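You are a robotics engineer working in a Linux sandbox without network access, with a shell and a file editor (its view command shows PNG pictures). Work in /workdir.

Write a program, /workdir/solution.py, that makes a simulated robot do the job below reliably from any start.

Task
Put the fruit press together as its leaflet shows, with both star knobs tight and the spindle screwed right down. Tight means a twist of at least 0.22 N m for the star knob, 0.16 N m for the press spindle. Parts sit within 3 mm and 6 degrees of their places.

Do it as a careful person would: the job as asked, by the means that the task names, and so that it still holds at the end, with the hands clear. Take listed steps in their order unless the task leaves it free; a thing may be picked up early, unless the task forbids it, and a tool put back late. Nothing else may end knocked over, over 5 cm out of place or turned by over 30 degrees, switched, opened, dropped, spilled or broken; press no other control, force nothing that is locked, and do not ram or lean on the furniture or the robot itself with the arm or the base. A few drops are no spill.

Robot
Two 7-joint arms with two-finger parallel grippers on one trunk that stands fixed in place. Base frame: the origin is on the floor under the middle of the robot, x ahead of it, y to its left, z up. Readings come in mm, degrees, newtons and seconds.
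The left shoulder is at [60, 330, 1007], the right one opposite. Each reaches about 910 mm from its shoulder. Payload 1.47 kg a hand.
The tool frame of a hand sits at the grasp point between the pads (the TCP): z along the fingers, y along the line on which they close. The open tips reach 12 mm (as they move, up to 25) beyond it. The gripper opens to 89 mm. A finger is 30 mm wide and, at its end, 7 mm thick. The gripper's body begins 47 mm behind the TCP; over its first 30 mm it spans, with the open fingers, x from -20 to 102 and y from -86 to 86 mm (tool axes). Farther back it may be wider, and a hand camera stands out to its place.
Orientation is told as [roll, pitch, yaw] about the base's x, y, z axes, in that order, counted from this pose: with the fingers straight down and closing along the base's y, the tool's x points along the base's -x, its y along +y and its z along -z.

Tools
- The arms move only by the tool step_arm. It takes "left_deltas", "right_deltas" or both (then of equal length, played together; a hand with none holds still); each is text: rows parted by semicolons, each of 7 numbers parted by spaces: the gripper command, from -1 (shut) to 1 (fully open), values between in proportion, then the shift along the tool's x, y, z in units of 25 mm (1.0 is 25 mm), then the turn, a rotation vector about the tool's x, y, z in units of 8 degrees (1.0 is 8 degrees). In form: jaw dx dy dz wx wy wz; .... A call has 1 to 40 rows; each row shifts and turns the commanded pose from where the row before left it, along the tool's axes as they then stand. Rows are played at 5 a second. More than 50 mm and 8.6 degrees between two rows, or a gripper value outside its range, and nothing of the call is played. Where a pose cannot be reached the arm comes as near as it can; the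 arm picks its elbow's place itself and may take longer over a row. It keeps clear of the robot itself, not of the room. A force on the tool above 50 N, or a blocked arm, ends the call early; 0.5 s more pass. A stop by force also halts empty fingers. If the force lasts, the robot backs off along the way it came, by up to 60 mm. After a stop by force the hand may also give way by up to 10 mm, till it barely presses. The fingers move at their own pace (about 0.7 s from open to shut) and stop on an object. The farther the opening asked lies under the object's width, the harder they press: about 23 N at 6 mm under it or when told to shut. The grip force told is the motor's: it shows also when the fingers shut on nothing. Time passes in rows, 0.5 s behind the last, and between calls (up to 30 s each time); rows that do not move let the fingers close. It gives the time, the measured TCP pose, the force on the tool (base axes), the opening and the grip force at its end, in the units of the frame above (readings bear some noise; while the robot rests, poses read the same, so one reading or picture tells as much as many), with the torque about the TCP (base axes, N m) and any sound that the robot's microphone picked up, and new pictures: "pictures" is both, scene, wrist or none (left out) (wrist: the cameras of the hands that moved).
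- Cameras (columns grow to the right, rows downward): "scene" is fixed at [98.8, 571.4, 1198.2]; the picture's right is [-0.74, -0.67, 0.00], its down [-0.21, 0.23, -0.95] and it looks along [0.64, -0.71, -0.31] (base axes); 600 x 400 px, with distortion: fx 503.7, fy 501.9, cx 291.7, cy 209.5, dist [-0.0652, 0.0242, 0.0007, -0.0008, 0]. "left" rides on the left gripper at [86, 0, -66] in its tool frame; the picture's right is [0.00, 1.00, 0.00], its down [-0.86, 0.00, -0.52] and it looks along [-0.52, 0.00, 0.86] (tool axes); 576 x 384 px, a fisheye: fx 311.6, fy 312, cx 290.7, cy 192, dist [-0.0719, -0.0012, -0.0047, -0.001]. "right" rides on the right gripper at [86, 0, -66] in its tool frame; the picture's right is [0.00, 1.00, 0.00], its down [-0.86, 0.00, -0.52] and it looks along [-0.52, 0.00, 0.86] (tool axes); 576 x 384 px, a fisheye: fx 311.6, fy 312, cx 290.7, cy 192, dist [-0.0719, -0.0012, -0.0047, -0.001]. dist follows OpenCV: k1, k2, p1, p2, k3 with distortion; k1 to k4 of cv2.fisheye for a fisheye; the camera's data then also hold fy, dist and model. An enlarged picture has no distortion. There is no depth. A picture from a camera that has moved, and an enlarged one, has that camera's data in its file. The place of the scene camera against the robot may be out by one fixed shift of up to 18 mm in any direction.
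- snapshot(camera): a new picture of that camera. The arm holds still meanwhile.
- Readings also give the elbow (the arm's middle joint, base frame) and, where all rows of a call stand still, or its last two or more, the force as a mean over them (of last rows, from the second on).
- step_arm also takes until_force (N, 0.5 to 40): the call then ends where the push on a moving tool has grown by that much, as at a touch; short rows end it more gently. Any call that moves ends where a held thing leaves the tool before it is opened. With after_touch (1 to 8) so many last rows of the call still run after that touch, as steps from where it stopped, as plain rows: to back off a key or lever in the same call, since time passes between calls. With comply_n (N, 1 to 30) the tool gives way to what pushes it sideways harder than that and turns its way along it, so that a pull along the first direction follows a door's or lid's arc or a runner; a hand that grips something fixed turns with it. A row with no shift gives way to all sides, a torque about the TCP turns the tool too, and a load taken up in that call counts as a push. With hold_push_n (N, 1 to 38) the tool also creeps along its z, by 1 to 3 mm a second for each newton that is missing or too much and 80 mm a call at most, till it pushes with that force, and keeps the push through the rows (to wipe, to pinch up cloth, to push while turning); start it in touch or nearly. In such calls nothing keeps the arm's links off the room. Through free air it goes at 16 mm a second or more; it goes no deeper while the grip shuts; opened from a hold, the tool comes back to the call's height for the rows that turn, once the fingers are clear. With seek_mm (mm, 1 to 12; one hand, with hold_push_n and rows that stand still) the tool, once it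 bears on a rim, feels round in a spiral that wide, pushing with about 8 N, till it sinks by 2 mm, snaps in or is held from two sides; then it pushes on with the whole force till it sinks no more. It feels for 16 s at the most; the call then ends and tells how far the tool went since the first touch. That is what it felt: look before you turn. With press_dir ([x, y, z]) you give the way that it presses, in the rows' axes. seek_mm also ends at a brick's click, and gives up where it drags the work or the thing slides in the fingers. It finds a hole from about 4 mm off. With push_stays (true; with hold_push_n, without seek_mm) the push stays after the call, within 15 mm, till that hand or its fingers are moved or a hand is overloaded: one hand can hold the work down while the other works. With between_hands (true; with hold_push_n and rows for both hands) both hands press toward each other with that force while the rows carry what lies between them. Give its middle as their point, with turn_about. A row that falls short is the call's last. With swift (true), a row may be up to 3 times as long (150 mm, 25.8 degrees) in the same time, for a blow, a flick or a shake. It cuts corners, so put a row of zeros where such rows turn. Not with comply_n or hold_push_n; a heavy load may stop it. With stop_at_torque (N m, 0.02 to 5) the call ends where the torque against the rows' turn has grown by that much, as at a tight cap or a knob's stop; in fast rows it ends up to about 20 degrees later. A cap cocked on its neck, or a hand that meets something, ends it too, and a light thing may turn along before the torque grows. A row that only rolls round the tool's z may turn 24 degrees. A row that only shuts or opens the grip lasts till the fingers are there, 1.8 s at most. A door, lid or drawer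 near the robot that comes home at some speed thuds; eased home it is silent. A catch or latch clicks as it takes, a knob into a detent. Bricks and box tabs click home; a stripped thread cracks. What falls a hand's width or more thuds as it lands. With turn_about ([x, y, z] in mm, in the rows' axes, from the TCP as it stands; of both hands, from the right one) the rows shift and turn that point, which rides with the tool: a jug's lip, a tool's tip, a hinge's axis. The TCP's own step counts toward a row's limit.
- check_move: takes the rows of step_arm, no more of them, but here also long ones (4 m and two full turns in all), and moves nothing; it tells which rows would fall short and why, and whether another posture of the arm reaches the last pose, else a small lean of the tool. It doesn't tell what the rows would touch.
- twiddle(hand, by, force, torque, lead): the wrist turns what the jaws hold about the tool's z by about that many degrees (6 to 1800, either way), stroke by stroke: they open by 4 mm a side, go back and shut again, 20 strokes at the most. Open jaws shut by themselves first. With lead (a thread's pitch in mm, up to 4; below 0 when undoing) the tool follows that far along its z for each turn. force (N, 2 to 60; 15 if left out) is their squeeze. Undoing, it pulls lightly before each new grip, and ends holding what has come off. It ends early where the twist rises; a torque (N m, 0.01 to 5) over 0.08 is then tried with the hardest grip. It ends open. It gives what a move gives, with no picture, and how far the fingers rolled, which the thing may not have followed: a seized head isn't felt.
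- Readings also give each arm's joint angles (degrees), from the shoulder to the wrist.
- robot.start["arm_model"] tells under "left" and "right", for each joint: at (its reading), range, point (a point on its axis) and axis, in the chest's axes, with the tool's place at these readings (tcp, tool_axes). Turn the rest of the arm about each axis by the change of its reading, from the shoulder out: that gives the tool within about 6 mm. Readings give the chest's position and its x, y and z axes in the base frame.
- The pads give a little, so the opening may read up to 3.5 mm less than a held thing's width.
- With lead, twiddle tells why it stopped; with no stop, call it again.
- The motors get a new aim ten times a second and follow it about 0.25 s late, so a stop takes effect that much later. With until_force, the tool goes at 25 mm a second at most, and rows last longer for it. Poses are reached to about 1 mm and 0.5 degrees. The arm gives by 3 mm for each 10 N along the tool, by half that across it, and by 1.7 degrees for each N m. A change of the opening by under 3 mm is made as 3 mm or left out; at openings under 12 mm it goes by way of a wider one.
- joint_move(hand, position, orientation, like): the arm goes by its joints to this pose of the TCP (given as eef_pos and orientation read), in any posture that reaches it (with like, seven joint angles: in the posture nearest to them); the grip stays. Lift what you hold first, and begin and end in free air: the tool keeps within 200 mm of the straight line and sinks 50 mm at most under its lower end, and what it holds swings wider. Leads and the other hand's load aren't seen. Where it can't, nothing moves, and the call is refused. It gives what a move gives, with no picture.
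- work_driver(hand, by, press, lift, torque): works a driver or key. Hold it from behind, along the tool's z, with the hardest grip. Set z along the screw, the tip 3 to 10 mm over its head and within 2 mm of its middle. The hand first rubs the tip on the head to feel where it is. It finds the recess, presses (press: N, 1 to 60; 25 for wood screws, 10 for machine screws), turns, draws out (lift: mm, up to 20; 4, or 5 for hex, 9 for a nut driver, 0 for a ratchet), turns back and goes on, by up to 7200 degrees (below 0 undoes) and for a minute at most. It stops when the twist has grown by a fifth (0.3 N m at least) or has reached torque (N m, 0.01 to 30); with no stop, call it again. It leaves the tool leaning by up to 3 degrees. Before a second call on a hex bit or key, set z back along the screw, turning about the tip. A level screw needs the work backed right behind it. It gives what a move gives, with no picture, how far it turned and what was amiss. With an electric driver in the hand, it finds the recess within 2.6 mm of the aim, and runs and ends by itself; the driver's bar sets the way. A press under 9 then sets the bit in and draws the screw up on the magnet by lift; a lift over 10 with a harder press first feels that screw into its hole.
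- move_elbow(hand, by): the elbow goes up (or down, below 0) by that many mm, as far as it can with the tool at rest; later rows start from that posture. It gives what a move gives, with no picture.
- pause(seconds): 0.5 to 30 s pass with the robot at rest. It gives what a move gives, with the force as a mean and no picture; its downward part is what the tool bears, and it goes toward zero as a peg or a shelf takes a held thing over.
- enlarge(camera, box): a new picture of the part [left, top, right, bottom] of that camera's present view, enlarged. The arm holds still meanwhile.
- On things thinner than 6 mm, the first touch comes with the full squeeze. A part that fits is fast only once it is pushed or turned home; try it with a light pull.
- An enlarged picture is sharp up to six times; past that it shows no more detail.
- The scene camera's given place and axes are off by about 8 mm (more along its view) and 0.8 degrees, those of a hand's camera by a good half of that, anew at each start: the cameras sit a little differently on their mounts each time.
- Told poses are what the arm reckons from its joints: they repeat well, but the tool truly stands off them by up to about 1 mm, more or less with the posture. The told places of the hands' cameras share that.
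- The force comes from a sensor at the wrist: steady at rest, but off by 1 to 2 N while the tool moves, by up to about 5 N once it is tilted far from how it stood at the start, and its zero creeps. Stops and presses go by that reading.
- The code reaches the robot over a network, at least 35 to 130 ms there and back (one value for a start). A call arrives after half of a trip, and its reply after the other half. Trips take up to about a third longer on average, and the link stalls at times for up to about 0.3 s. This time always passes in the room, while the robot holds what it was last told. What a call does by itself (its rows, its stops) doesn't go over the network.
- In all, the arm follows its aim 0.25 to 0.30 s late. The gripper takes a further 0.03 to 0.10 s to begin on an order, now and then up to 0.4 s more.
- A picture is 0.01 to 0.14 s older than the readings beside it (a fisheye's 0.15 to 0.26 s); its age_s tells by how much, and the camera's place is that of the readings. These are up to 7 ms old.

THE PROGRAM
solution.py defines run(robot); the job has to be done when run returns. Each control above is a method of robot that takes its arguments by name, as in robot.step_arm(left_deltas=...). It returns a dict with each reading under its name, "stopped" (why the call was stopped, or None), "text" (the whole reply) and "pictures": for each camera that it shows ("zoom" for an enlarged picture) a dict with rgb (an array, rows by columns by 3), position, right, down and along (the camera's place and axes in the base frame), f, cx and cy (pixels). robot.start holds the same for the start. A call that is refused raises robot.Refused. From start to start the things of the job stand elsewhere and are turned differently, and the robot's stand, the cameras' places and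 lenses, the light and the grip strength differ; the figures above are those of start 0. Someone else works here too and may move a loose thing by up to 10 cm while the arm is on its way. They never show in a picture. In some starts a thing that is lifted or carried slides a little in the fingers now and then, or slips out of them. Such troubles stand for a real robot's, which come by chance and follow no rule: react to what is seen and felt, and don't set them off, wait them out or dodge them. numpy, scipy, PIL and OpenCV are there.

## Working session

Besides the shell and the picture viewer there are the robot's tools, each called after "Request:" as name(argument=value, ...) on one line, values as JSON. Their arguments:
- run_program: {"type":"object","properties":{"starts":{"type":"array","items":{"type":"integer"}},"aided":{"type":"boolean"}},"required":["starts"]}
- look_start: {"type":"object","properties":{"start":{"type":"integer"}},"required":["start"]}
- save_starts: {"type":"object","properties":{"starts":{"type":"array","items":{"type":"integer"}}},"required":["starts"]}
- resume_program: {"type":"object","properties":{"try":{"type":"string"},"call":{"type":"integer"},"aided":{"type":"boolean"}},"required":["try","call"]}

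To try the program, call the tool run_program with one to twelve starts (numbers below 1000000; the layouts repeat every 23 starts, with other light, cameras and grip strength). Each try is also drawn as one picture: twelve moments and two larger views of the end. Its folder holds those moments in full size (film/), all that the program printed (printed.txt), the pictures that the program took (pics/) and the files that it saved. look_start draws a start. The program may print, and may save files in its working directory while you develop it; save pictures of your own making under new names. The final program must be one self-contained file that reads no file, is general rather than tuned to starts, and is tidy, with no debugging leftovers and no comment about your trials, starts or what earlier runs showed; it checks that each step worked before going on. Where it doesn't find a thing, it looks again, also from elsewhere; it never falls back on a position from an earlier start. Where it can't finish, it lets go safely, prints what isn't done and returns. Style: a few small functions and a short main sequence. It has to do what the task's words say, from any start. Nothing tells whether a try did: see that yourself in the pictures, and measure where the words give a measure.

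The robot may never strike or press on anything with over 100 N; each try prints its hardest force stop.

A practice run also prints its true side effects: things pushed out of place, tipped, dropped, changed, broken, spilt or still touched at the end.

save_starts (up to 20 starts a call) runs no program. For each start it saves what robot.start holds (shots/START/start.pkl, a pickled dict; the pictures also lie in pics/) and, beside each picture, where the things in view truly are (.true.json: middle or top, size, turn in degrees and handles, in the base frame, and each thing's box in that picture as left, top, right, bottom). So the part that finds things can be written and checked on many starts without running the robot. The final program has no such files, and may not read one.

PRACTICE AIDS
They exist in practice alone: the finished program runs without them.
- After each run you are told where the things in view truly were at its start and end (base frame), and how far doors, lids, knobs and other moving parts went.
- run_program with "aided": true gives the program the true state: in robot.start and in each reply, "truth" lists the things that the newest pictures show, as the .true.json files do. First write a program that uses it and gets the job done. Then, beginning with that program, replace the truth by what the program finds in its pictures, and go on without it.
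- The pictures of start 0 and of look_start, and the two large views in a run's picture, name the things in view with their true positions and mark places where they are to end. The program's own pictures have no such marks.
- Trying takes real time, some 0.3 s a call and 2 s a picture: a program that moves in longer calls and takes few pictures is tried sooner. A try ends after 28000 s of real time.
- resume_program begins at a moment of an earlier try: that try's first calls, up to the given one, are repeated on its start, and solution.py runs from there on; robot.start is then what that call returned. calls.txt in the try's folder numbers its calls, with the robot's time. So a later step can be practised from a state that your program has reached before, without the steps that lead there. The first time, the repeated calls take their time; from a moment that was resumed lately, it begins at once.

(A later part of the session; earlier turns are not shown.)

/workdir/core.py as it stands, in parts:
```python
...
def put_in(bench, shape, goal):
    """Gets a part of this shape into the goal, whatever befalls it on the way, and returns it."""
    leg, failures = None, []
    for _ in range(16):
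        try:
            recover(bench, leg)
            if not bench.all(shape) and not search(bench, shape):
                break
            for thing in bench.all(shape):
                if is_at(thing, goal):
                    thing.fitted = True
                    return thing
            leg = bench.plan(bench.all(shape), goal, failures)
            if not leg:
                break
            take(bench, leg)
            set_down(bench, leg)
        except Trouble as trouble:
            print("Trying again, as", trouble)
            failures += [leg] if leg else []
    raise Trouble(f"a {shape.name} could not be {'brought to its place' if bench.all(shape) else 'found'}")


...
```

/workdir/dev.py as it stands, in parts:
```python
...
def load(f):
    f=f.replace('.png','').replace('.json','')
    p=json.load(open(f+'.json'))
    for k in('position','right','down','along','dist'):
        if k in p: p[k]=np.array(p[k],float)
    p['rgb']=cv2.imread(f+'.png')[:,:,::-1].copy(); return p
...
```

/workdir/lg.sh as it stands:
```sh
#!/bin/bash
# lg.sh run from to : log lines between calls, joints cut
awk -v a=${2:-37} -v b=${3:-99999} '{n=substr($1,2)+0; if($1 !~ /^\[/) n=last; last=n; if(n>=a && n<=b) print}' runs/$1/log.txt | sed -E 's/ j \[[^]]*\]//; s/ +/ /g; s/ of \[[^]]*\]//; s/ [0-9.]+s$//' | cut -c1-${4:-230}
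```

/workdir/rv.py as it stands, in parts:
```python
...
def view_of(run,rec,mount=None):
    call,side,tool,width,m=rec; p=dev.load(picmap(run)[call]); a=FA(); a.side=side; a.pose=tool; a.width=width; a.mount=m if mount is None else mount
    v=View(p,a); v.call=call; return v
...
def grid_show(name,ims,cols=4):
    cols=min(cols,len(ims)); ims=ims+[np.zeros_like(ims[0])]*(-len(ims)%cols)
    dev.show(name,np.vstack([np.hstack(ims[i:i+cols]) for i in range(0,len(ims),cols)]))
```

View /workdir/runs/017_start0/film.png

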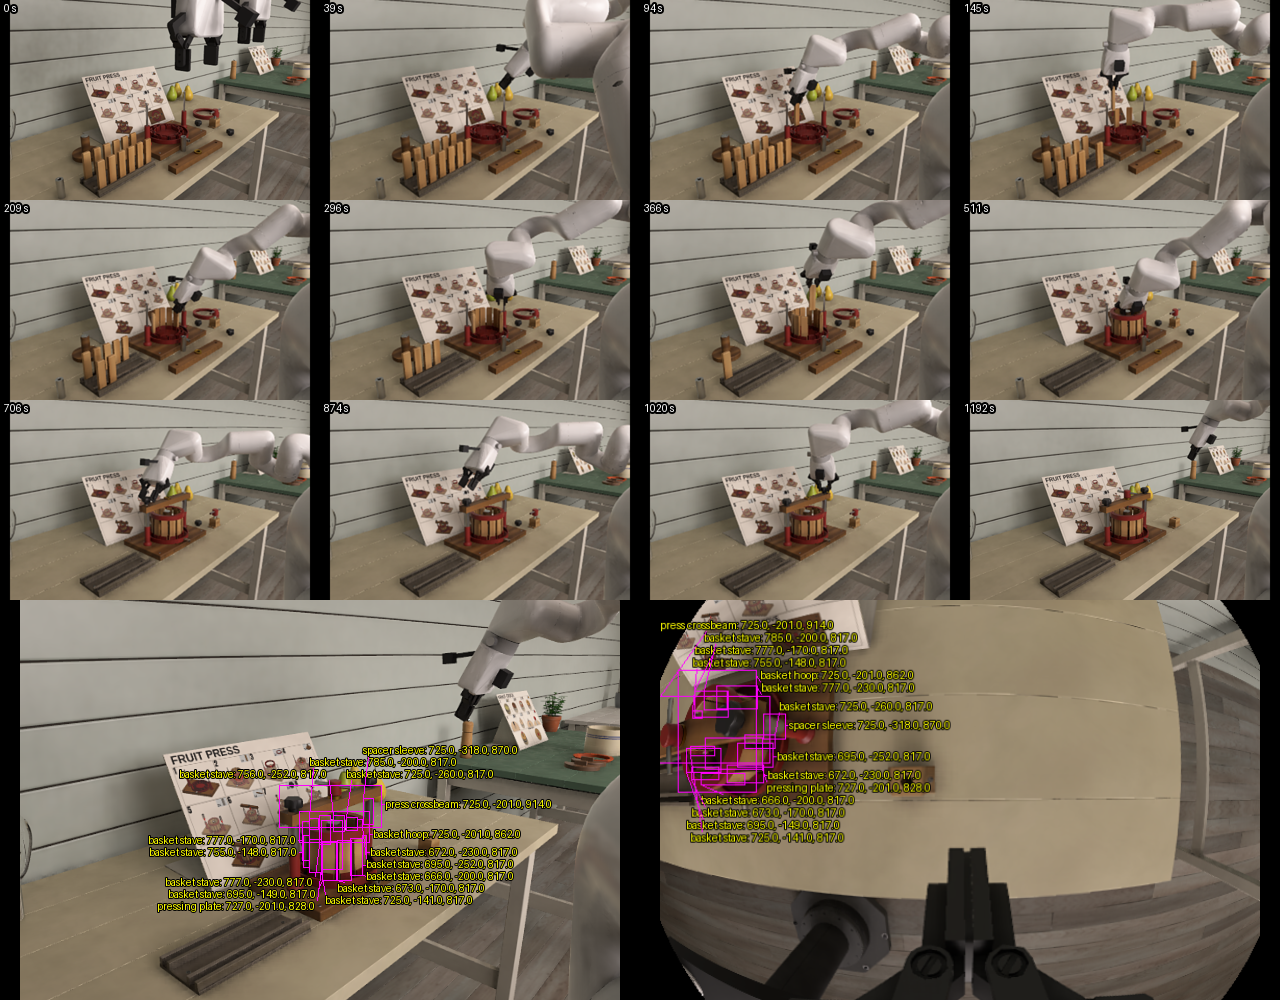

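```bash
cd /workdir; for s in 7 8 9 10 11; do echo == $s; grep -E "FORCED|SAY|SEARCH|GUESS|EXAMINED|FOUND|NO PLAN|STEP FAILED|END|STATION" runs/017_start$s/log.txt | grep -v "hoop" | sed -E 's/ j \[[^]]*\]//; s/ +/ /g; s/Trying again, as//' | cut -c1-170 | awk '!/does not go in/ || !c++' | head -60; done; cat rv.py
```

```text
== 7
[44] FORCED DROP row 8
[47] SAY  the stave slipped out of the fingers
[47] SEARCH stave [672 -80 891]
[55] GUESS 0 stave 0.91[618 -105 775] 0.87[614 -95 776] 0.87[611 -108 776]
[63] GUESS 1 stave 0.89[617 -106 773] 0.86[614 -104 778] 0.85[619 -106 773]
[63] EXAMINED [609.5 -109.9 765.7] up [0.08 0.90 -0.42]
[63] FOUND truth ([609.0, -110.0, 765.0], 65, -166.0)
[178] FORCED DROP row 3
[181] SAY  the stave slipped out of the fingers
[181] SEARCH stave [642 152 858]
[189] GUESS 2 stave 0.86[592 158 761] 0.84[583 154 760] 0.83[590 162 765]
[197] GUESS 3 stave 0.87[591 157 766] 0.85[589 160 765] 0.83[584 159 773]
[197] EXAMINED [586.9 160.1 757.6] up [0.04 0.98 -0.20]
[197] FOUND truth ([587.0, 159.0, 757.0], 103, -63.0)
[197] TAKE stave l g47 w24 take (618 178 791) lean12 h-143 c5.1 | put (540 176 832) lean67 h-90 CAMLOW c1.2 gap0 STATION up1
[296] END real 988 rss 424 cpu 63
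== 8
[76] FORCED DROP row 7
[79] SAY  the stave slipped out of the fingers
[79] SEARCH stave [695 45 930]
[87] GUESS 0 stave 0.83[654 89 811] 0.74[652 73 834] 0.71[656 59 795]
[97] GUESS 1 stave 0.80[647 71 841] 0.74[628 70 801] 0.71[652 72 819]
[97] EXAMINED None
[107] GUESS 2 stave 0.61[655 -159 753] 0.60[687 -195 778] 0.60[677 -189 764]
[107] EXAMINED [686.3 -198.6 750.1] up [1.00 0.00 0.00]
[107] FOUND truth ([658.0, 71.0, 812.0], 0, -54.0)
[107] NO PLAN for stave [686 -199 750]
[122] NO PLAN for stave [686 -199 750]
[128] FORCED DROP row 8
[131] SAY  the stave slipped out of the fingers
[131] SEARCH stave [635 71 867]
[141] GUESS 3 stave 0.89[599 89 755] 0.89[598 88 752] 0.89[598 89 750]
[151] GUESS 4 stave 0.90[598 90 759] 0.90[597 91 758] 0.90[597 90 758]
[151] EXAMINED [596.8 85.7 754.3] up [1.00 0.00 -0.01]
[151] FOUND truth ([597.0, 87.0, 752.0], 90, 1.0) ([673.0, 35.0, 789.0], 71, -63.0)
[151] NO PLAN for stave [686 -199 750]
[151] TAKE stave l g178 w10 take (599 124 775) lean22 h87 CAMLOW c2.4 | put (507 391 771) lean23 h-150 CAMLOW c1.2 gap0 STATION up0
[161] SAY  the stave was missed
[161] SEARCH stave [597 85 754]
[169] GUESS 5 stave 0.89[599 90 756] 0.89[599 89 760] 0.89[669 38 793]
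[179] GUESS 6 stave 0.89[591 88 772] 0.88[591 99 776] 0.88[592 89 765]
[179] EXAMINED [596.8 87.2 754.2] up [1.00 0.01 0.00]
[179] FOUND truth ([597.0, 87.0, 752.0], 90, 1.0) ([673.0, 35.0, 789.0], 71, -63.0)
[179] NO PLAN for stave [686 -199 750]
[179] TAKE stave r g179 w10 take (599 126 775) lean23 h86 c1.5 | put (705 -501 771) lean23 h50 c1.9 gap0 STATION up0
[195] NO PLAN for stave [686 -199 750]
[195] TAKE stave r g116 w10 take (651 -564 771) lean35 h50 CAMLOW c2.4 | put (536 229 833) lean55 h80 c0.7 gap0 STATION up1
[210] NO PLAN for stave [686 -199 750]
[225] NO PLAN for stave [686 -199 750]
[242] NO PLAN for stave [686 -199 750]
[248] FORCED DROP row 14
[251] SAY  the stave slipped out of the fingers
[251] SEARCH stave [674 37 893]
[259] GUESS 7 stave 0.91[673 -19 804] 0.91[673 -19 803] 0.87[632 68 776]
[269] GUESS 8 stave 0.93[672 -16 806] 0.92[672 -16 803] 0.82[681 7 799]
[269] EXAMINED [674.9 -15.1 795.7] up [1.00 -0.01 0.02]
[269] FOUND truth ([633.0, 67.0, 767.0], 90, -71.0) ([675.0, -17.0, 797.0], 90, -32.0)
[269] NO PLAN for stave [686 -199 750]
[284] NO PLAN for stave [686 -199 750]
[299] NO PLAN for stave [686 -199 750]
[307] FORCED DROP row 5
[310] SAY  the stave slipped out of the fingers
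[310] SEARCH stave [688 128 892]
[318] GUESS 9 stave 0.96[759 183 754] 0.94[761 184 754] 0.92[758 179 759]
[326] GUESS 10 stave 0.96[759 182 754] 0.93[760 184 758] 0.93[758 179 762]
[326] EXAMINED [756.1 178.0 753.7] up [-0.10 0.96 -0.24]
[326] FOUND truth ([633.0, 67.0, 767.0], 90, -71.0) ([756.0, 179.0, 756.0], 104, -91.0)
[326] NO PLAN for stave [686 -199 750]
[326] TAKE stave l g69 w24 take (751 181 782) lean22 h-14 c1.3 | put (531 275 800) lean55 h-70 CAMLOW c2.6 gap0 STATION up1
[340] NO PLAN for stave [686 -199 750]
[357] NO PLAN for stave [686 -199 750]
[365] FORCED DROP row 13
[368] SAY  the stave slipped out of the fingers
[368] SEARCH stave [675 151 969]
[376] GUESS 11 stave 0.90[661 137 762] 0.87[656 117 788] 0.87[662 137 765]
[386] GUESS 12 stave 0.92[659 138 757] 0.89[662 140 767] 0.87[660 138 798]
[386] EXAMINED [660.8 133.4 762.6] up [0.06 0.98 0.18]
== 9
[44] FORCED DROP row 4
[63] EXAMINED [788.4 -321.6 747.8] up [0.00 0.00 1.00]
[63] FOUND truth ([788.0, -321.0, 749.0], 0, 179.0)
[94] EXAMINED [717.1 -65.8 794.0] up [0.19 0.14 0.97]
[94] FOUND truth ([717.0, -65.0, 793.0], 14, 143.0)
[129] EXAMINED [730.7 -36.1 793.1] up [0.01 0.25 0.97]
[129] FOUND truth ([730.0, -34.0, 793.0], 14, -157.0)
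[164] EXAMINED [718.4 -75.4 793.3] up [0.03 -0.05 1.00]
[164] FOUND truth ([718.0, -75.0, 793.0], 4, -133.0)
[195] EXAMINED [714.9 -48.2 794.1] up [-0.00 0.01 1.00]
[195] FOUND truth ([715.0, -48.0, 794.0], 0, -67.0)
[230] EXAMINED [724.8 -51.6 793.6] up [-0.00 0.00 1.00]
[230] FOUND truth ([724.0, -50.0, 794.0], 0, -10.0)
[261] EXAMINED [723.8 -46.7 793.4] up [0.01 0.00 1.00]
[261] FOUND truth ([724.0, -46.0, 794.0], 0, -1.0)
[296] EXAMINED [719.4 -34.9 794.8] up [0.04 -0.24 -0.97]
[296] FOUND truth ([719.0, -34.0, 793.0], 14, 4.0)
[304] FORCED DROP row 15
[307] SAY  the pressing plate slipped out of the fingers
[307] SEARCH pressing plate [728 17 1021]
[315] GUESS 16 pressing plate 0.84[881 133 782] 0.83[875 138 783] 0.72[875 134 779]
[323] GUESS 17 pressing plate 0.85[876 132 783] 0.85[877 139 781] 0.71[887 132 780]
[323] EXAMINED [877.6 136.7 783.9] up [0.01 0.02 1.00]
[323] FOUND truth ([879.0, 136.0, 782.0], 0, 151.0)
[347] FORCED DROP row 12
[350] SAY  the sleeve slipped out of the fingers
[350] SEARCH sleeve [690 -133 1005]
[358] GUESS 18 sleeve 0.82[616 -47 764] 0.76[946 -340 804] 0.76[946 -340 804]
[366] GUESS 19 sleeve 0.73[623 -52 773] 0.66[620 -55 781] 0.65[631 -52 783]
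[366] EXAMINED None
[374] GUESS 20 sleeve 0.81[951 -358 773] 0.81[951 -358 773] 0.80[972 -358 807]
[374] EXAMINED [961.9 -351.6 750.6] up [0.00 1.00 0.00]
[374] FOUND truth
[374] NO PLAN for sleeve [962 -352 751]
[391] NO PLAN for sleeve [962 -352 751]
[391] STEP FAILED sleeves a sleeve could not be brought to its place
[397] FORCED DROP row 3
[400] SAY  the crossbeam slipped out of the fingers
[400] SEARCH crossbeam [623 -63 925]
[410] GUESS 21 crossbeam 0.93[535 -103 762] 0.93[533 -103 761] 0.93[532 -103 770]
[418] GUESS 22 crossbeam 0.91[535 -120 764] 0.91[534 -121 764] 0.90[531 -105 770]
[418] EXAMINED [532.3 -112.1 753.3] up [0.00 0.00 -1.00]
[418] FOUND truth ([532.0, -112.0, 754.0], 180, 100.0)
[418] NO PLAN for crossbeam [532 -112 753]
[418] STEP FAILED crossbeam a crossbeam could not be brought to its place
[424] FORCED DROP row 12
[427] SAY  the star knob slipped out of the fingers
[427] SEARCH star knob [665 -79 925]
[437] GUESS 23 star knob 0.77[592 -187 767] 0.77[592 -188 766] 0.74[605 -180 773]
[445] GUESS 24 star knob 0.81[536 -134 803] 0.81[536 -134 803] 0.73[606 -184 767]
[445] EXAMINED None
[458] SAY  the right arm fell short
[479] SEARCH star knob None
[499] GUESS 25 star knob 0.79[495 12 813] 0.78[506 -429 809] 0.78[494 13 811]
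[507] GUESS 26 star knob 0.56[462 -35 755] 0.56[462 -35 755] 0.55[464 -14 774]
[507] EXAMINED None
[517] GUESS 27 star knob 0.57[465 -371 768] 0.57[465 -371 768] 0.56[479 -390 754]
[517] EXAMINED None
[527] GUESS 28 star knob 0.42[561 -780 778] 0.42[561 -780 778] 0.42[563 -781 807]
[527] EXAMINED None
== 10
[44] FORCED DROP row 13
[63] EXAMINED [793.5 -179.7 762.1] up [-0.06 0.18 0.98]
[63] FOUND truth ([793.0, -179.0, 762.0], 11, 38.0)
[96] EXAMINED [726.2 -32.4 792.5] up [-0.02 0.08 1.00]
[96] FOUND truth ([726.0, -32.0, 792.0], 5, 55.0)
[133] EXAMINED [711.2 -0.6 793.9] up [0.16 -0.16 0.97]
[133] FOUND truth ([711.0, 0.0, 793.0], 14, 91.0)
[166] EXAMINED [720.6 -9.3 794.3] up [-0.04 -0.10 0.99]
[166] FOUND truth ([720.0, -9.0, 794.0], 7, 51.0)
[199] EXAMINED [716.9 12.1 794.7] up [-0.12 0.21 0.97]
[199] FOUND truth ([717.0, 13.0, 793.0], 14, 87.0)
[234] EXAMINED None
[242] EXAMINED None
[254] EXAMINED [642.2 -20.7 782.5] up [-0.03 -0.31 0.95]
[254] FOUND truth ([642.0, -20.0, 782.0], 18, 101.0)
[285] EXAMINED [716.5 -15.2 793.4] up [-0.14 -0.15 0.98]
[285] FOUND truth ([716.0, -15.0, 793.0], 12, 113.0)
[322] EXAMINED [723.7 17.3 793.8] up [0.03 0.05 1.00]
[322] FOUND truth ([723.0, 18.0, 794.0], 4, 132.0)
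[355] EXAMINED [726.0 -2.6 794.2] up [-0.02 -0.02 1.00]
[355] FOUND truth ([726.0, -1.0, 794.0], 0, -165.0)
[388] EXAMINED [715.6 13.4 794.8] up [-0.10 0.22 0.97]
[388] FOUND truth ([716.0, 14.0, 793.0], 14, -173.0)
[421] EXAMINED [705.4 -33.5 791.5] up [0.07 -0.08 0.99]
[421] FOUND truth ([705.0, -33.0, 792.0], 6, 179.0)
[458] EXAMINED [723.1 10.7 794.9] up [-0.01 -0.00 1.00]
[458] FOUND truth ([723.0, 11.0, 794.0], 0, 179.0)
[491] EXAMINED [721.2 -9.0 793.7] up [0.02 -0.01 1.00]
[491] FOUND truth ([721.0, -8.0, 794.0], 0, 120.0)
[524] EXAMINED [710.0 3.5 794.2] up [-0.21 0.10 0.97]
[524] FOUND truth ([710.0, 3.0, 793.0], 14, 121.0)
[557] EXAMINED [725.5 -17.6 793.2] up [-0.07 -0.22 0.97]
[557] FOUND truth ([725.0, -17.0, 793.0], 13, 118.0)
[590] EXAMINED [711.3 7.2 793.2] up [0.20 -0.10 0.97]
[590] FOUND truth ([711.0, 8.0, 793.0], 14, 108.0)
[614] FORCED DROP row 15
[617] SAY  the sleeve slipped out of the fingers
[617] SEARCH sleeve [675 -36 946]
[625] GUESS 34 sleeve 0.77[856 -143 805] 0.77[856 -143 805] 0.70[396 -77 804]
[633] GUESS 35 sleeve 0.78[867 -153 809] 0.78[867 -153 809] 0.77[881 -161 782]
[633] EXAMINED None
[643] GUESS 36 sleeve 0.64[367 -70 801] 0.64[367 -70 801] 0.53[343 -27 805]
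[643] EXAMINED None
[653] GUESS 37 sleeve 0.82[636 51 796] 0.78[619 -2 771] 0.76[646 32 819]
[653] EXAMINED None
[653] NOT FOUND truth ([669.0, 35.0, 833.0], 0, -105.0)
[653] SEARCH sleeve None
[673] GUESS 38 sleeve 0.74[491 -368 791] 0.74[491 -368 791] 0.73[481 514 768]
[683] GUESS 39 sleeve 0.62[462 -369 795] 0.62[462 -369 795] 0.61[466 -420 810]
[683] EXAMINED None
[693] GUESS 40 sleeve 0.60[459 516 775] 0.60[459 516 775] 0.60[448 484 786]
[693] EXAMINED None
[703] GUESS 41 sleeve 0.64[470 402 755] 0.64[470 402 755] 0.63[467 371 768]
[703] EXAMINED None
[703] NOT FOUND truth ([669.0, 35.0, 833.0], 0, -105.0)
[719] END real 2456 rss 473 cpu 202
== 11
[89] EXAMINED [719.3 -84.5 792.3] up [-0.00 -0.24 0.97]
[89] FOUND truth ([719.0, -84.0, 793.0], 14, -58.0)
[124] EXAMINED [713.1 -112.3 793.2] up [-0.17 -0.18 0.97]
[124] FOUND truth ([713.0, -112.0, 793.0], 14, -118.0)
[155] EXAMINED [708.3 -100.4 792.2] up [-0.14 0.19 0.97]
[155] FOUND truth ([708.0, -100.0, 793.0], 14, -47.0)
[190] EXAMINED [724.6 -86.1 793.1] up [-0.00 -0.27 0.96]
[190] FOUND truth ([725.0, -86.0, 793.0], 14, -24.0)
[221] EXAMINED [721.7 -98.1 793.1] up [-0.01 -0.01 1.00]
[221] FOUND truth ([722.0, -98.0, 794.0], 0, -84.0)
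[256] EXAMINED [707.8 -103.3 792.5] up [-0.13 0.07 0.99]
[256] FOUND truth ([708.0, -103.0, 794.0], 9, -84.0)
[290] EXAMINED [710.0 -91.2 792.0] up [0.10 -0.21 0.97]
[290] FOUND truth ([710.0, -91.0, 793.0], 13, -15.0)
[325] EXAMINED [717.6 -97.9 793.5] up [-0.00 -0.00 1.00]
[325] FOUND truth ([718.0, -98.0, 794.0], 0, -79.0)
[356] EXAMINED [720.7 -127.8 792.7] up [-0.05 0.07 1.00]
[356] FOUND truth ([721.0, -128.0, 793.0], 5, -86.0)
[391] EXAMINED [733.4 -86.2 794.9] up [-0.14 0.20 -0.97]
[391] FOUND truth ([733.0, -86.0, 793.0], 14, -69.0)
[439] SEARCH sleeve None
[459] GUESS 20 sleeve 0.82[628 -49 774] 0.82[616 -53 770] 0.80[610 -63 776]
[471] GUESS 21 sleeve 0.83[634 -38 778] 0.81[625 -33 775] 0.81[614 -30 777]
[471] EXAMINED [617.2 -43.3 770.4] up [0.01 0.17 0.99]
[471] FOUND truth ([614.0, -46.0, 770.0], 0, -92.0)
[500] FORCED DROP row 8
[503] SAY  the crossbeam slipped out of the fingers
[503] SEARCH crossbeam [675 -122 985]
[513] GUESS 22 crossbeam 0.93[571 -103 770] 0.93[563 -86 769] 0.92[569 -104 775]
[521] GUESS 23 crossbeam 0.88[564 -87 765] 0.88[563 -87 767] 0.88[564 -102 770]
[521] EXAMINED [565.5 -94.4 753.4] up [0.00 0.00 -1.00]
[521] FOUND truth ([566.0, -95.0, 754.0], 180, -98.0)
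[521] NO PLAN for crossbeam [566 -94 753]
[521] STEP FAILED crossbeam a crossbeam could not be brought to its place
[527] FORCED DROP row 4
[530] SAY  the star knob slipped out of the fingers
[530] SEARCH star knob [606 -365 894]
[538] GUESS 24 star knob 0.81[670 -538 759] 0.81[670 -538 759] 0.77[669 -538 762]
[548] GUESS 25 star knob 0.77[670 -538 758] 0.77[670 -538 758] 0.75[668 -541 765]
[548] EXAMINED None
[561] SAY  the right arm fell short
[582] SEARCH star knob None
[602] GUESS 26 star knob 0.82[670 -538 758] 0.82[670 -538 758] 0.78[664 -523 757]
[614] GUESS 27 star knob 0.79[669 -538 760] 0.79[669 -538 760] 0.77[670 -539 754]
[614] EXAMINED None
[624] GUESS 28 star knob 0.56[504 -380 809] 0.56[504 -380 809] 0.54[481 -378 784]
[624] EXAMINED None
[624] NOT FOUND truth
[624] STEP FAILED star knobs a star knob could not be found
[624] END real 2104 rss 431 cpu 162
"""replay views of a run"""
from ba import *
import json,glob
SHAPES={s.name:s for s in list(globals().values()) if isinstance(s,Shape) and s is not FULL_RACK}
def things_of(d):
    out=[]
    for n,p,f in d: t=Thing(SHAPES[n],p); t.fitted=f; out.append(t)
    return out
@lru_cache(None)
def picmap(run):
    calls=[int(l.split()[0]) for l in open(run+'/calls.txt') if 'enlarge' in l]
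    files=sorted(glob.glob(run+'/pics/*_zoom.png'),key=lambda f:int(f.split('/')[-1].split('_')[0]))
    return dict(zip(calls[::-1],files[::-1]))
def view_of(run,rec,mount=None):
    call,side,tool,width,m=rec; p=dev.load(picmap(run)[call]); a=FA(); a.side=side; a.pose=tool; a.width=width; a.mount=m if mount is None else mount
    v=View(p,a); v.call=call; return v
def fits(run): return pickle.load(open(run+'/fits.pkl','rb'))
def survey_of(run):
    W=pickle.load(open(run+'/world.pkl','rb')); F=fits(run)
    return W,[view_of(run,r,W['arms'][r[1]]['mount']) for r in F[0]['views']]
class R: pass
def bench_of(W,things=True):
    r=R(); r.start=pickle.load(open('shots/0/start.pkl','rb')); b=Bench(r); b.table=W['table']
    if things: b.things=things_of(W['things'])
    return b
def show_fits(run,calls,name='f',size=400,cols=4):
    ims=[]
    for f in fits(run):
        if len(f['views'])==1 and f['views'][0][0] in calls:
            v=view_of(run,f['views'][0]); im=cv2.resize(draw(v,[Thing(SHAPES[f['shape']],f['after'])],things_of(f['others'])),(size,size),interpolation=cv2.INTER_AREA)
            cv2.putText(im,'%d %s %.2f'%(v.call,f['shape'],f['score']),(4,16),0,.55,(255,255,0),1); ims.append(im)
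    grid_show(name,ims,cols)
def grid_show(name,ims,cols=4):
    cols=min(cols,len(ims)); ims=ims+[np.zeros_like(ims[0])]*(-len(ims)%cols)
    dev.show(name,np.vstack([np.hstack(ims[i:i+cols]) for i in range(0,len(ims),cols)]))
```

```bash
cd /workdir; cat ba.py | head -50; cat t21.py; cat t24.py; cat t25.py; cat dev.py | head -40
```

```text
"""offline: fits shape dimensions, thing poses and camera mounts to many views"""
from core import *
import pickle, dev, time, scipy.sparse as sp, scipy.sparse.linalg as spl
from cal2 import tile
class FA: pass
def mkview(l,mount=None):
    a=FA(); a.side=l['hand']; a.load=None; Arm.read(a,l['read']); a.mount=np.eye(4) if mount is None else mount; return View(l['pic'],a)
def draw(v,things,others=(),box=None,scale=1):
    im=np.ascontiguousarray(cv2.resize((255*(v.rgb/255.)**.75).astype(np.uint8),None,fx=scale,fy=scale,interpolation=cv2.INTER_CUBIC))
    for t in things:
        P,N,s=v.outline(t,[o for o in others if o is not t],count=120)
        for u in (v.project(P)+.5)*scale-.5: cv2.circle(im,(int(u[0]*16),int(u[1]*16)),14,(0,255,0),-1,cv2.LINE_AA,4)
    return im
def crop(v,things,others=(),size=400,margin=1.15):
    u=np.vstack([v.project(moved(t.pose,t.shape.points)) for t in things]); c=(u.min(0)+u.max(0))/2; h=min(np.ptp(u,axis=0).max()/2*margin+4,288)
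    s=size/2/h; im=draw(v,things,others,scale=s); c=c*s
    return cv2.warpAffine(im,np.array([[1,0,round(size/2-c[0])],[0,1,round(size/2-c[1])]],float),(size,size))
def tagged(v,thing,others,step=3.):
    """outline points as (solid, i, j, t)"""
    out=[]
    for k,s in enumerate(thing.shape.solids):
        if not s.seen: continue
        C=moved(thing.pose,s.corners); U=v.project(C); idx=cv2.convexHull(U.astype(np.float32),returnPoints=False)[:,0]
        acc=0
        for i,j in zip(idx,np.roll(idx,-1)):
            d=U[j]-U[i]; L=norm(d)
            if L<1e-6 or L>3000: continue
            for m in np.arange(-acc%step,L,step): out.append((k,i,j,m/L,d[1]/L,-d[0]/L))
            acc+=L
    out=np.array(out); P=pts(thing.shape,out); W=moved(thing.pose,P)
    ok=~v.hidden(W,[v.hand,thing,*others])
    return out[ok]
def pts(shape,tags):
    off=np.cumsum([0]+[len(s.corners) for s in shape.solids]); C=np.vstack([s.corners for s in shape.solids])
    k=off[tags[:,0].astype(int)]; a=C[k+tags[:,1].astype(int)]; b=C[k+tags[:,2].astype(int)]
    return a+tags[:,3:4]*(b-a)
def bundle(make,dims,obs,poses,pose_sig,mounts,mount_sig,view_sig=(.6,.6,.6,.06,.06,.06),dim_sig=3.,rounds=(3,2,2,1.5,1.5),verbose=True):
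    """obs: list of (view, posekey, mountkey, others)"""
    names=list(dims); th=np.array([dims[n] for n in names],float); th0=th.copy(); n=len(th)
    pk=list(poses); mk=list(mounts); X=np.zeros(6*(len(pk)+len(mk)+len(obs)))
    sig=np.r_[np.full(n,dim_sig),np.tile(pose_sig,len(pk)),np.tile(mount_sig,len(mk)),np.tile(view_sig,len(obs))]+1e-6
    def state(i):
        v,p,m,_=obs[i]; a=6*pk.index(p); b=6*(len(pk)+mk.index(m)); c=6*(len(pk)+len(mk)+i); return a,b,c
    for reach in rounds:
        shape=make(**dict(zip(names,th))); shapes=[make(**dict(zip(names,th+.1*e))) for e in np.eye(n)]
        rows=[];rhs=[];W=[]
        for i,(v,p,m,others) in enumerate(obs):
            a,b,c=state(i); T=poses[p]@nudge(X[a:a+6]); v.arm.mount=mounts[m]@nudge(X[b:b+6])@nudge(X[c:c+6])
            tags=tagged(v,Thing(shape,T),others)
            if len(tags)<10: continue
"""fallen finder on the cases"""
from rv import *
import sys,time,core
np.set_printoptions(suppress=True,linewidth=200)
WH={}
def views_of(run,recs):
    if run not in WH:
        W,vs=survey_of(run); WH[run]={s:np.median([v.table_tones(740) for v in vs if v.arm.side==s],axis=0) for s in('left','right')}
    vs=[view_of(run,r) for r in recs]
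    for v in vs: v.arm.table_tones=WH[run][v.arm.side]
    return vs
def coarse(v,k):
    rgb=cv2.resize(v.rgb,None,fx=k,fy=k,interpolation=cv2.INTER_AREA); k=len(rgb)/len(v.rgb)
    return View(dict(rgb=rgb,f=v.f*k,cx=(v.centre[0]+.5)*k-.5,cy=(v.centre[1]+.5)*k-.5),v.arm)
if __name__=='__main__':
  for a in sys.argv[1:]:
    run='runs/'+a.split(':')[0]
    for i,c in enumerate(pickle.load(open(run+'/cases.pkl','rb'))):
        if not c.get('close') or (':' in a and str(i) not in a.split(':')[1].split(',')): continue
        shape=SHAPES[c['shape']]; b=bench_of(c); wide=views_of(run,c['wide']); close=views_of(run,c['close']); t0=time.time(); tc=np.array(c['truth']['centre'])
        if '016' in run: close=[coarse(v,(shape.radius+25)/(shape.radius+90)) for v in close]
        g=guesses(b,wide,shape,around(moved(c['last'],shape.middle),280)); t1=time.time(); tried=[]
        for s,p,r in g:
            m=moved(p@r,shape.middle)
            if all(norm(m[:2]-o[:2])>45 for _,o in tried): tried.append((s,m))
        print(run[5:],i,shape.name[-5:],'wide',*['%.2f:%.0f'%(s,norm((m-tc)[:2])) for s,m in tried[:3]],'%.0fs'%(t1-t0),end=' | ')
        core.look_round=lambda *a:close; th=examine(b,shape,tc+(10,10,5))
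        if th: print('%.2f %.1fmm tilt %.0f vs %.0f x.up %.2f'%(fit(close,th,(.3,.3,0,0,0,0),b.things).score,norm(th.middle-tc),angle_between(th.pose[:3,2],UP),c['truth']['tilt'],th.pose[2,0]),'%.0fs'%(time.time()-t1),flush=True)
        else: print('NONE',flush=True)
"""planner on the real cases"""
from t13 import *
import rv
def case_bench(run,i):
    c=pickle.load(open('runs/'+run+'/cases.pkl','rb'))[i]; b=rv.bench_of(c); th=Thing(rv.SHAPES[c['shape']],c['pose']); th.astray=True; b.things.append(th)
    b.things=[t for t in b.things if not(t.shape is STAVE and not t.fitted and t is not th and (t.pose[2,2]<.9 and t.pose[2,2]>-.9))]
    for t in b.things:
        if t.shape is th.shape and t is not th and not t.fitted: t.shape=Shape('other',180,t.shape.solids,spacing=3)
    G=[g for g in goals(b) if g[1] is th.shape and not any(norm(t.pose[:2,3]-g[2].pose[:2,3])<5 for t in b.all(th.shape,True))]
    return b,th,G[0]
if __name__=='__main__':
  for a in sys.argv[1:]:
    run,ids=a.split(':')
    for i in ids.split(','):
        b,th,G=case_bench(run,int(i)); print('--',run,i,th.middle.round()); do(b,*G)
from t24 import *
for a in sys.argv[1:]:
    run,ids=a.split(':')
    for i in ids.split(','):
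        b,th,G=case_bench(run,int(i)); ok=[]; n=0
        if th.pose[2,1]<0: th.pose=th.pose@turn('z',180)
        for arm in b.arms:
          for at in (-5,5,20,35,50,65,80,95,105):
            for lean in range(-60,61,10):
              for tilt in (0,-10,10,-20,20):
                for roll in (0,180):
                    tool=th.pose@shift(0,-2.5+15*abs(np.sin(np.radians(lean)))+12*abs(np.sin(np.radians(tilt))),at)@turn('z',tilt)@turn('x',lean)@turn('x',90)@turn('z',90+roll)@shift(z=-finger_reach(24))
                    if not np.isfinite(arm.strain(tool)): continue
                    n+=1; c=[b.clearance(arm,tool,o,th) for o in(28,34)]
                    if c[0]>.5: ok.append((round(min(c[0],9),1),round(min(c[1],9),1),arm.side[0],at,lean,tilt,roll))
        print(run,i,th.middle.round(),'yaw %.0f'%bearing(th.pose[:,2]),n,len(ok),'untilted',len([o for o in ok if o[5]==0]),str(sorted(ok,key=lambda o:(abs(o[5]),-o[0]))[:5]).replace('np.float64',''),flush=True)
import json,cv2,numpy as np
np.set_printoptions(precision=2,suppress=True,linewidth=200)
def load(f):
    f=f.replace('.png','').replace('.json','')
    p=json.load(open(f+'.json'))
    for k in('position','right','down','along','dist'):
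        if k in p: p[k]=np.array(p[k],float)
    p['rgb']=cv2.imread(f+'.png')[:,:,::-1].copy(); return p
def ray(p,u):
    x=(u[0]-p['cx'])/p['f']; y=(u[1]-p['cy'])/p.get('fy',p['f'])
    if p.get('model')=='fisheye':
        x,y=cv2.fisheye.undistortPoints(np.array([[[x,y]]]),np.eye(3),p['dist'])[0,0]
    d=p['right']*x+p['down']*y+p['along']; return d/np.linalg.norm(d)
def onz(p,u,z):
    d=ray(p,u); return p['position']+d*(z-p['position'][2])/d[2]
def tri(obs):
    A=np.zeros((3,3));b=np.zeros(3)
    for p,u in obs:
        d=ray(p,u);M=np.eye(3)-np.outer(d,d);A+=M;b+=M@p['position']
    return np.linalg.solve(A,b)
import pickle
from scipy.spatial.transform import Rotation as Rot
from scipy.optimize import least_squares
from base0 import project, ori2R, lean
def corrected(p,c):
    q=dict(p); A=np.stack([p['right'],p['down'],p['along']],1)
    q['position']=p['position']+A@c[:3]; A=A@Rot.from_rotvec(np.radians(c[3:6])).as_matrix()
    q['right'],q['down'],q['along']=A.T; return q
def ortho(p,x0,x1,y0,y1,z,s):
    X,Y=np.meshgrid(np.arange(x1,x0,-1/s),np.arange(y1,y0,-1/s),indexing='ij')
    u=project(p,np.stack([X.ravel(),Y.ravel(),np.full(X.size,z)],1)).reshape(*X.shape,2).astype(np.float32)
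    return cv2.remap(p['rgb'],u[...,0],u[...,1],cv2.INTER_CUBIC)
def show(name,img): cv2.imwrite('/workdir/tmp/'+name+'.png',np.ascontiguousarray(img[:,:,::-1]))
```

```bash
cd /workdir; cat > sv.py <<'E'
"""searches of a run: python sv.py run:idx[,idx] ... shows the views"""
from t21 import *
def searches(run): return pickle.load(open('runs/'+run+'/searches.pkl','rb'))
def pic(v,size,tag=''):
    im=cv2.resize((255*(v.rgb/255.)**.8).astype(np.uint8),(size,size),interpolation=cv2.INTER_AREA); cv2.putText(im,tag,(3,14),0,.45,(255,255,0),1); return im
if __name__=='__main__':
    ims=[]
    for a in sys.argv[1:]:
        run,ids=a.split(':'); S=searches(run)
        for i in ids.split(','):
            for r in S[int(i)]['views'][:4]: ims.append(pic(view_of('runs/'+run,r),300,run[4:]+':'+i))
    grid_show('f',ims,4)
E
python sv.py 017_start2:1 017_start8:1 017_start9:19,24 017_start11:25
```

```text
(no output)
```

View /workdir/tmp/f.png

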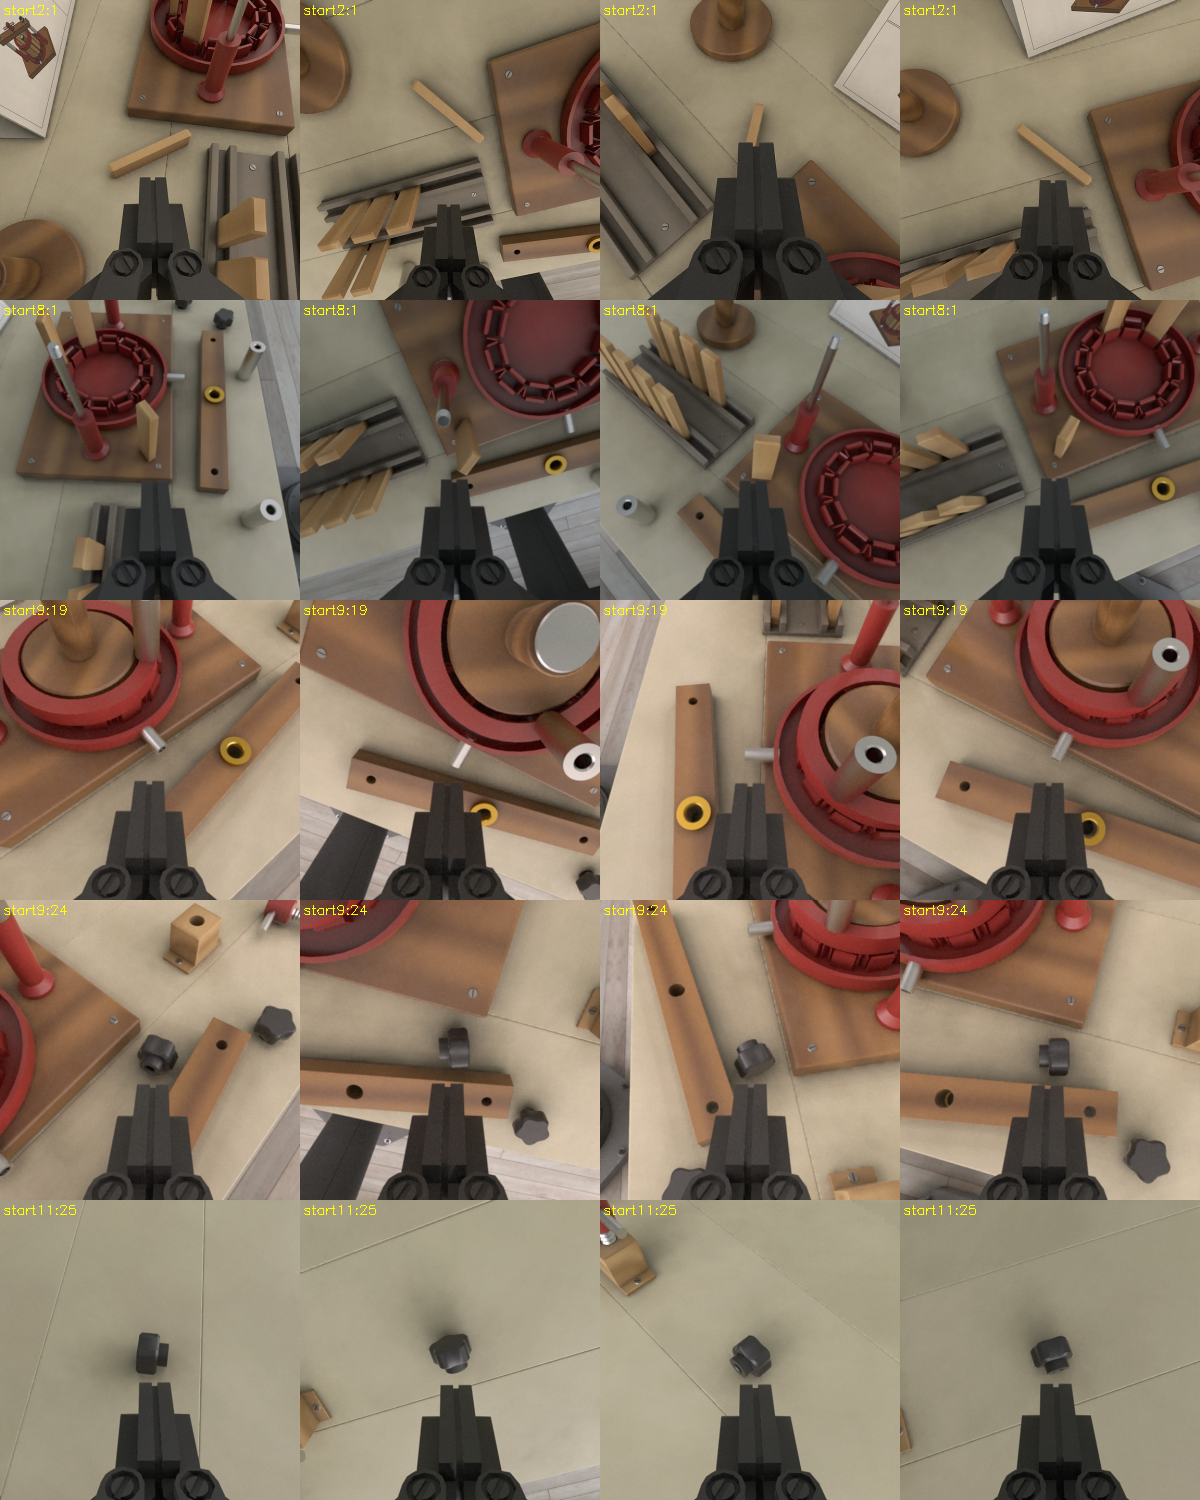

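```bash
cd /workdir; ./lg.sh 017_start8 386 480 200 | grep -vE "planned|fit stave pics [0-9]+ 4|NO PLAN" | sed -E 's/ T \[[^]]*\]//; s/stopped in row/STOP/; s/the commanded pose.*//' | cut -c1-170 | head -90
```

```text
[386] GUESS 12 stave 0.92[659 138 757] 0.89[662 140 767] 0.87[660 138 798]
[386] EXAMINED [660.8 133.4 762.6] up [0.06 0.98 0.18]
[386] FOUND truth ([661.0, 134.0, 761.0], 79, -20.0) ([634.0, 65.0, 767.0], 90, -74.0)
[386] TAKE stave r g45 w24 take (645 98 797) lean25 h62 c1.0 | put (514 255 833) lean55 h-10 CAMLOW c1.5 gap0 STATION up1
[387] l t791 12 [618.6 540.3 1079.2] [0.0 25.2 -179.8] F [-0.7 0.1 -0.5] w 0.0
[388] l t792 1 [620.2 539.5 1078.2] [-0.1 25.2 -179.9] F [-0.8 0.1 -0.3] w 0.0
[389] r t796 18 [642.4 89.3 866.4] [3.9 24.0 -108.8] F [0.5 0.3 0.8] w 34.1
[390] fit stave pics 390 1 at [678.1 180.4 753.4] step [-0.2 1.1 0.0 -0.0 0.0 0.1] score 0.90 share 1.00
[390] truth-fit [0.4 -0.5 -1.6] tilt 79 vs 79.4 yaw 0.2
[391] r t798 4 [641.0 90.9 855.2] [3.4 24.3 -109.0] F [0.4 0.3 0.6] w 34.1
[392] r t801 9 {'until_force': 6} [646.4 98.9 799.1] [3.6 24.4 -108.4] F [-0.3 -0.2 3.5] w 34.1
[393] r t802 1 [646.9 98.4 799.6] [3.7 24.6 -108.4] F [1.6 0.4 4.3] w 24.0
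[394] r t804 5 [646.2 99.0 822.5] [3.6 24.4 -108.4] F [0.5 0.4 0.3] w 24.0
[395] r t808 17 [511.3 254.7 887.2] [-0.1 -55.3 -10.2] F [0.2 0.1 -0.5] w 24.0
[396] fit stave pics 396 1 at [542.8 245.5 790.8] step [0.7 0.1 3.4 1.4 -0.5 -1.5] score 0.91 share 1.00
[396] truth-fit [-0.4 -0.4 0.2] tilt 2 vs 2.3 yaw 1.5
[397] r t809 2 [509.6 255.1 888.2] [3.2 -54.0 -12.1] F [0.3 0.3 -0.4] w 24.0
[398] r t811 6 {'until_force': 6} [509.2 255.4 842.2] [3.8 -54.3 -12.7] F [0.1 0.1 0.0] w 24.0
[399] r t813 5 {'until_force': 5} [510.5 255.3 836.9] [3.3 -54.7 -12.8] F [0.5 0.4 0.4] w 24.0 STOP 5 (right hand): the force on the tool changed by as much as was aske
[400] r t814 1 [509.6 255.7 836.1] [3.3 -54.7 -12.8] F [0.2 0.2 -0.2] w 34.1
[401] r t816 7 [493.5 257.5 902.8] [3.3 -54.7 -12.8] F [0.2 0.4 -0.2] w 34.1
[402] fit stave pics 402 1 at [539.3 249.8 740.1] step [-0.8 0.1 1.9 -0.3 -0.1 0.1] score 0.99 share 1.00
[402] truth-fit [0.8 -0.1 -0.1] tilt 0 vs 0.3 yaw 0.9
[402] TAKE stave r g18 w10 take (538 238 845) lean30 h80 c0.4 | put (711 10 872) lean30 h0 c1.3 gap0 
[403] r t822 15 [538.3 237.8 900.3] [-0.2 29.8 -100.0] F [0.8 0.5 0.6] w 16.8
[404] fit stave pics 404 1 at [538.6 249.4 738.2] step [-1.4 -0.6 0.0 0.0 0.0 0.9] score 0.99 share 1.00
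[404] truth-fit [1.4 0.6 1.8] tilt 0 vs 0.0 yaw 0.1
[405] r t823 4 [536.3 237.7 885.3] [0.2 30.1 -98.7] F [0.8 0.5 0.5] w 16.8
[406] r t826 7 {'until_force': 6} [536.6 236.8 845.6] [0.1 30.0 -99.3] F [0.7 0.5 0.6] w 16.8
[407] r t826 1 [536.6 236.7 845.6] [0.1 30.0 -99.3] F [0.9 0.4 0.8] w 10.1
[408] r t828 5 [536.8 236.3 870.5] [0.1 30.0 -99.3] F [0.7 0.5 0.6] w 10.1
[409] r t832 15 [711.9 10.3 983.3] [-0.3 30.0 -179.7] F [0.3 0.3 -0.1] w 10.1
[410] fit stave pics 410 1 at [725.3 11.4 875.4] step [0.2 -0.1 0.7 0.0 0.1 0.4] score 0.90 share 0.99
[410] truth-fit [0.7 -0.9 2.6] tilt 1 vs 0.5 yaw -0.1
[411] fit base pics 411 1 at [724.9 -50.5 738.2] step [0.6 -0.5 0.0 0.0 0.0 -0.1] score 0.92 share 0.50
[412] r t833 2 [710.8 9.7 983.3] [0.5 29.8 -179.2] F [0.4 0.4 0.0] w 10.1
[413] r t837 11 {'until_force': 6} [711.7 9.3 898.7] [0.2 30.2 -178.9] F [0.3 0.3 0.2] w 10.1
[414] r t840 10 {'until_force': 5} [711.9 9.5 872.7] [0.0 29.6 -179.5] F [-0.6 0.1 3.4] w 10.1
[415] r t841 1 [711.3 9.0 870.1] [0.0 29.6 -179.5] F [0.3 0.3 0.2] w 16.8
[416] r t843 6 [711.4 9.0 925.2] [0.0 29.6 -179.5] F [0.2 0.6 0.1] w 16.8
[417] fit stave pics 417 1 at [724.5 10.2 767.2] step [0.6 0.2 1.9 0.0 0.0 0.3] score 0.98 share 0.88
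[417] truth-fit [0.5 -0.2 -0.2] tilt 0 vs 0.0 yaw -0.7
[417] DONE stave
[417] PUT_IN stave [694.0 1.8 765.2] real 1514
[417] TAKE stave l g18 w10 take (633 324 851) lean30 h-90 c1.5 | put (683 -4 872) lean30 h30 c1.7 gap0 
[418] r t850 16 [619.5 -540.2 1079.9] [0.0 25.0 179.7] F [0.1 0.4 0.1] w 16.8
[419] r t851 1 [620.1 -540.2 1078.8] [0.1 24.9 -179.8] F [0.3 0.4 0.1] w 16.8
[420] l t854 12 [632.6 322.9 907.0] [0.0 30.1 90.2] F [-0.7 0.0 -0.1] w 16.8
[421] fit stave pics 421 1 at [633.7 312.2 744.4] step [0.9 0.9 0.0 0.0 0.0 0.2] score 0.99 share 0.89
[421] truth-fit [0.3 -0.2 1.6] tilt 0 vs 0.0 yaw -0.4
[422] l t856 4 [634.0 325.8 891.0] [0.0 30.1 90.3] F [-0.6 -0.1 -0.1] w 16.8
[423] l t858 6 {'until_force': 6} [633.6 324.6 851.4] [0.0 30.1 90.2] F [-0.2 -0.3 -0.5] w 16.8
[424] l t859 1 [633.6 324.8 851.1] [0.0 30.1 90.2] F [-0.2 0.0 -0.2] w 10.1
[425] l t861 5 [633.5 324.7 875.9] [0.1 30.1 90.3] F [-0.5 -0.2 -0.3] w 10.1
[425] FORCED DROP row 11
[426] l t866 17 [662.0 139.1 882.2] [-0.3 30.2 157.6] F [-0.5 -0.1 -0.5] w 16.8
[427] l t866 1 [642.8 146.4 916.8] [-0.3 30.2 157.6] F [-0.4 -0.2 -0.5] w 16.8
[428] l t867 1 [642.9 146.5 916.8] [-0.3 30.2 157.6] F [-0.5 -0.2 -0.4] w 0.0
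[428] SAY Trying again, as the stave slipped out of the fingers
[428] SEARCH stave [655 142 860]
[429] l t870 7 [565.6 31.7 1078.4] [0.3 30.9 -179.8] F [-0.5 0.1 -0.4] w 0.0
[431] l t871 4 [664.6 82.9 1078.1] [-0.5 31.1 179.7] F [-0.6 0.0 -0.5] w 0.0
[433] l t873 4 [663.6 202.4 1078.1] [0.3 31.0 -179.7] F [-0.7 -0.4 -0.8] w 0.0
[435] l t874 4 [564.7 250.9 1078.9] [-0.2 31.1 -179.9] F [-0.4 -0.2 -0.2] w 0.0
[436] GUESS 13 stave 0.85[636 67 777] 0.84[635 65 775] 0.83[662 182 799]
[437] l t882 13 [634.8 174.0 914.8] [0.1 56.0 90.3] F [-0.2 -0.3 -0.3] w 0.0
[439] l t885 11 [670.7 52.4 948.6] [0.2 5.8 155.7] F [-0.3 0.1 -0.2] w 0.0
[441] l t888 11 [554.3 -3.2 915.0] [0.1 56.0 -139.6] F [-0.5 0.1 -0.7] w 0.0
[443] l t892 16 [618.9 541.0 1079.5] [-0.1 25.2 -179.9] F [-0.5 0.1 -0.3] w 0.0
[444] l t894 1 [620.3 539.7 1078.6] [0.2 25.0 -179.8] F [-0.5 -0.2 -0.3] w 0.0
[445] l t898 13 [571.1 96.4 935.7] [-0.1 41.9 155.3] F [-0.1 -0.1 -0.2] w 0.0
[446] GUESS 14 stave 0.88[629 66 783] 0.87[627 67 790] 0.85[622 63 797]
[446] EXAMINED [633.3 65.3 768.2] up [0.06 1.00 0.01]
[446] FOUND truth ([662.0, 184.0, 796.0], 0, -42.0) ([634.0, 66.0, 767.0], 90, -75.0)
[446] TAKE stave l g44 w24 take (591 52 794) lean36 h20 CAMLOW c2.9 | put (681 25 874) lean55 h-60 c6.4 gap14 
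[447] l t915 19 [579.2 48.4 865.4] [4.2 -35.5 13.1] F [-0.4 0.1 -0.5] w 34.1
[448] fit stave pics 448 1 at [684.6 79.1 768.7] step [3.0 0.6 0.0 0.0 0.0 -0.2] score 0.80 share 1.00
[448] truth-fit [-2.3 0.2 -1.2] tilt 90 vs 90.6 yaw -0.4
[449] l t917 4 [582.6 48.6 850.0] [4.2 -35.5 13.1] F [-0.4 0.2 -0.6] w 34.1
[450] l t920 8 {'until_force': 6} [594.5 52.4 793.9] [4.2 -35.5 12.6] F [-0.4 0.0 -0.3] w 34.1
[451] l t921 1 [593.7 51.7 793.6] [4.2 -35.5 12.6] F [-0.4 -0.2 -0.4] w 24.5
[452] l t923 5 [593.5 52.1 819.1] [4.2 -35.5 12.6] F [-0.3 0.1 -0.8] w 24.5
[453] l t927 17 [680.4 25.6 984.9] [0.1 55.4 120.4] F [-0.2 -0.4 -0.5] w 24.5
[454] fit stave pics 454 1 at [693.8 2.1 892.2] step [0.3 0.2 -0.6 0.3 0.3 -0.3] score 0.76 share 1.00
[454] truth-fit [0.4 1.3 -0.2] tilt 1 vs 0.7 yaw 2.3
[455] fit base pics 455 1 at [724.8 -50.8 738.2] step [0.5 -0.9 0.0 0.0 0.0 -0.1] score 0.91 share 0.46
[456] l t928 2 [681.9 23.3 985.6] [-0.6 54.6 119.5] F [0.0 -0.2 -0.6] w 24.5
[457] l t933 13 {'until_force': 6} [680.5 23.3 883.6] [0.3 54.7 120.3] F [-0.1 -0.3 -0.8] w 24.5
[458] l t934 4 {'until_force': 5} [682.1 24.0 872.4] [0.3 54.7 120.3] F [-0.3 -0.5 -0.7] w 24.5
[459] l t935 1 [682.0 24.0 872.4] [-0.6 54.6 119.5] F [-0.5 -0.4 -0.5] w 34.1
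```

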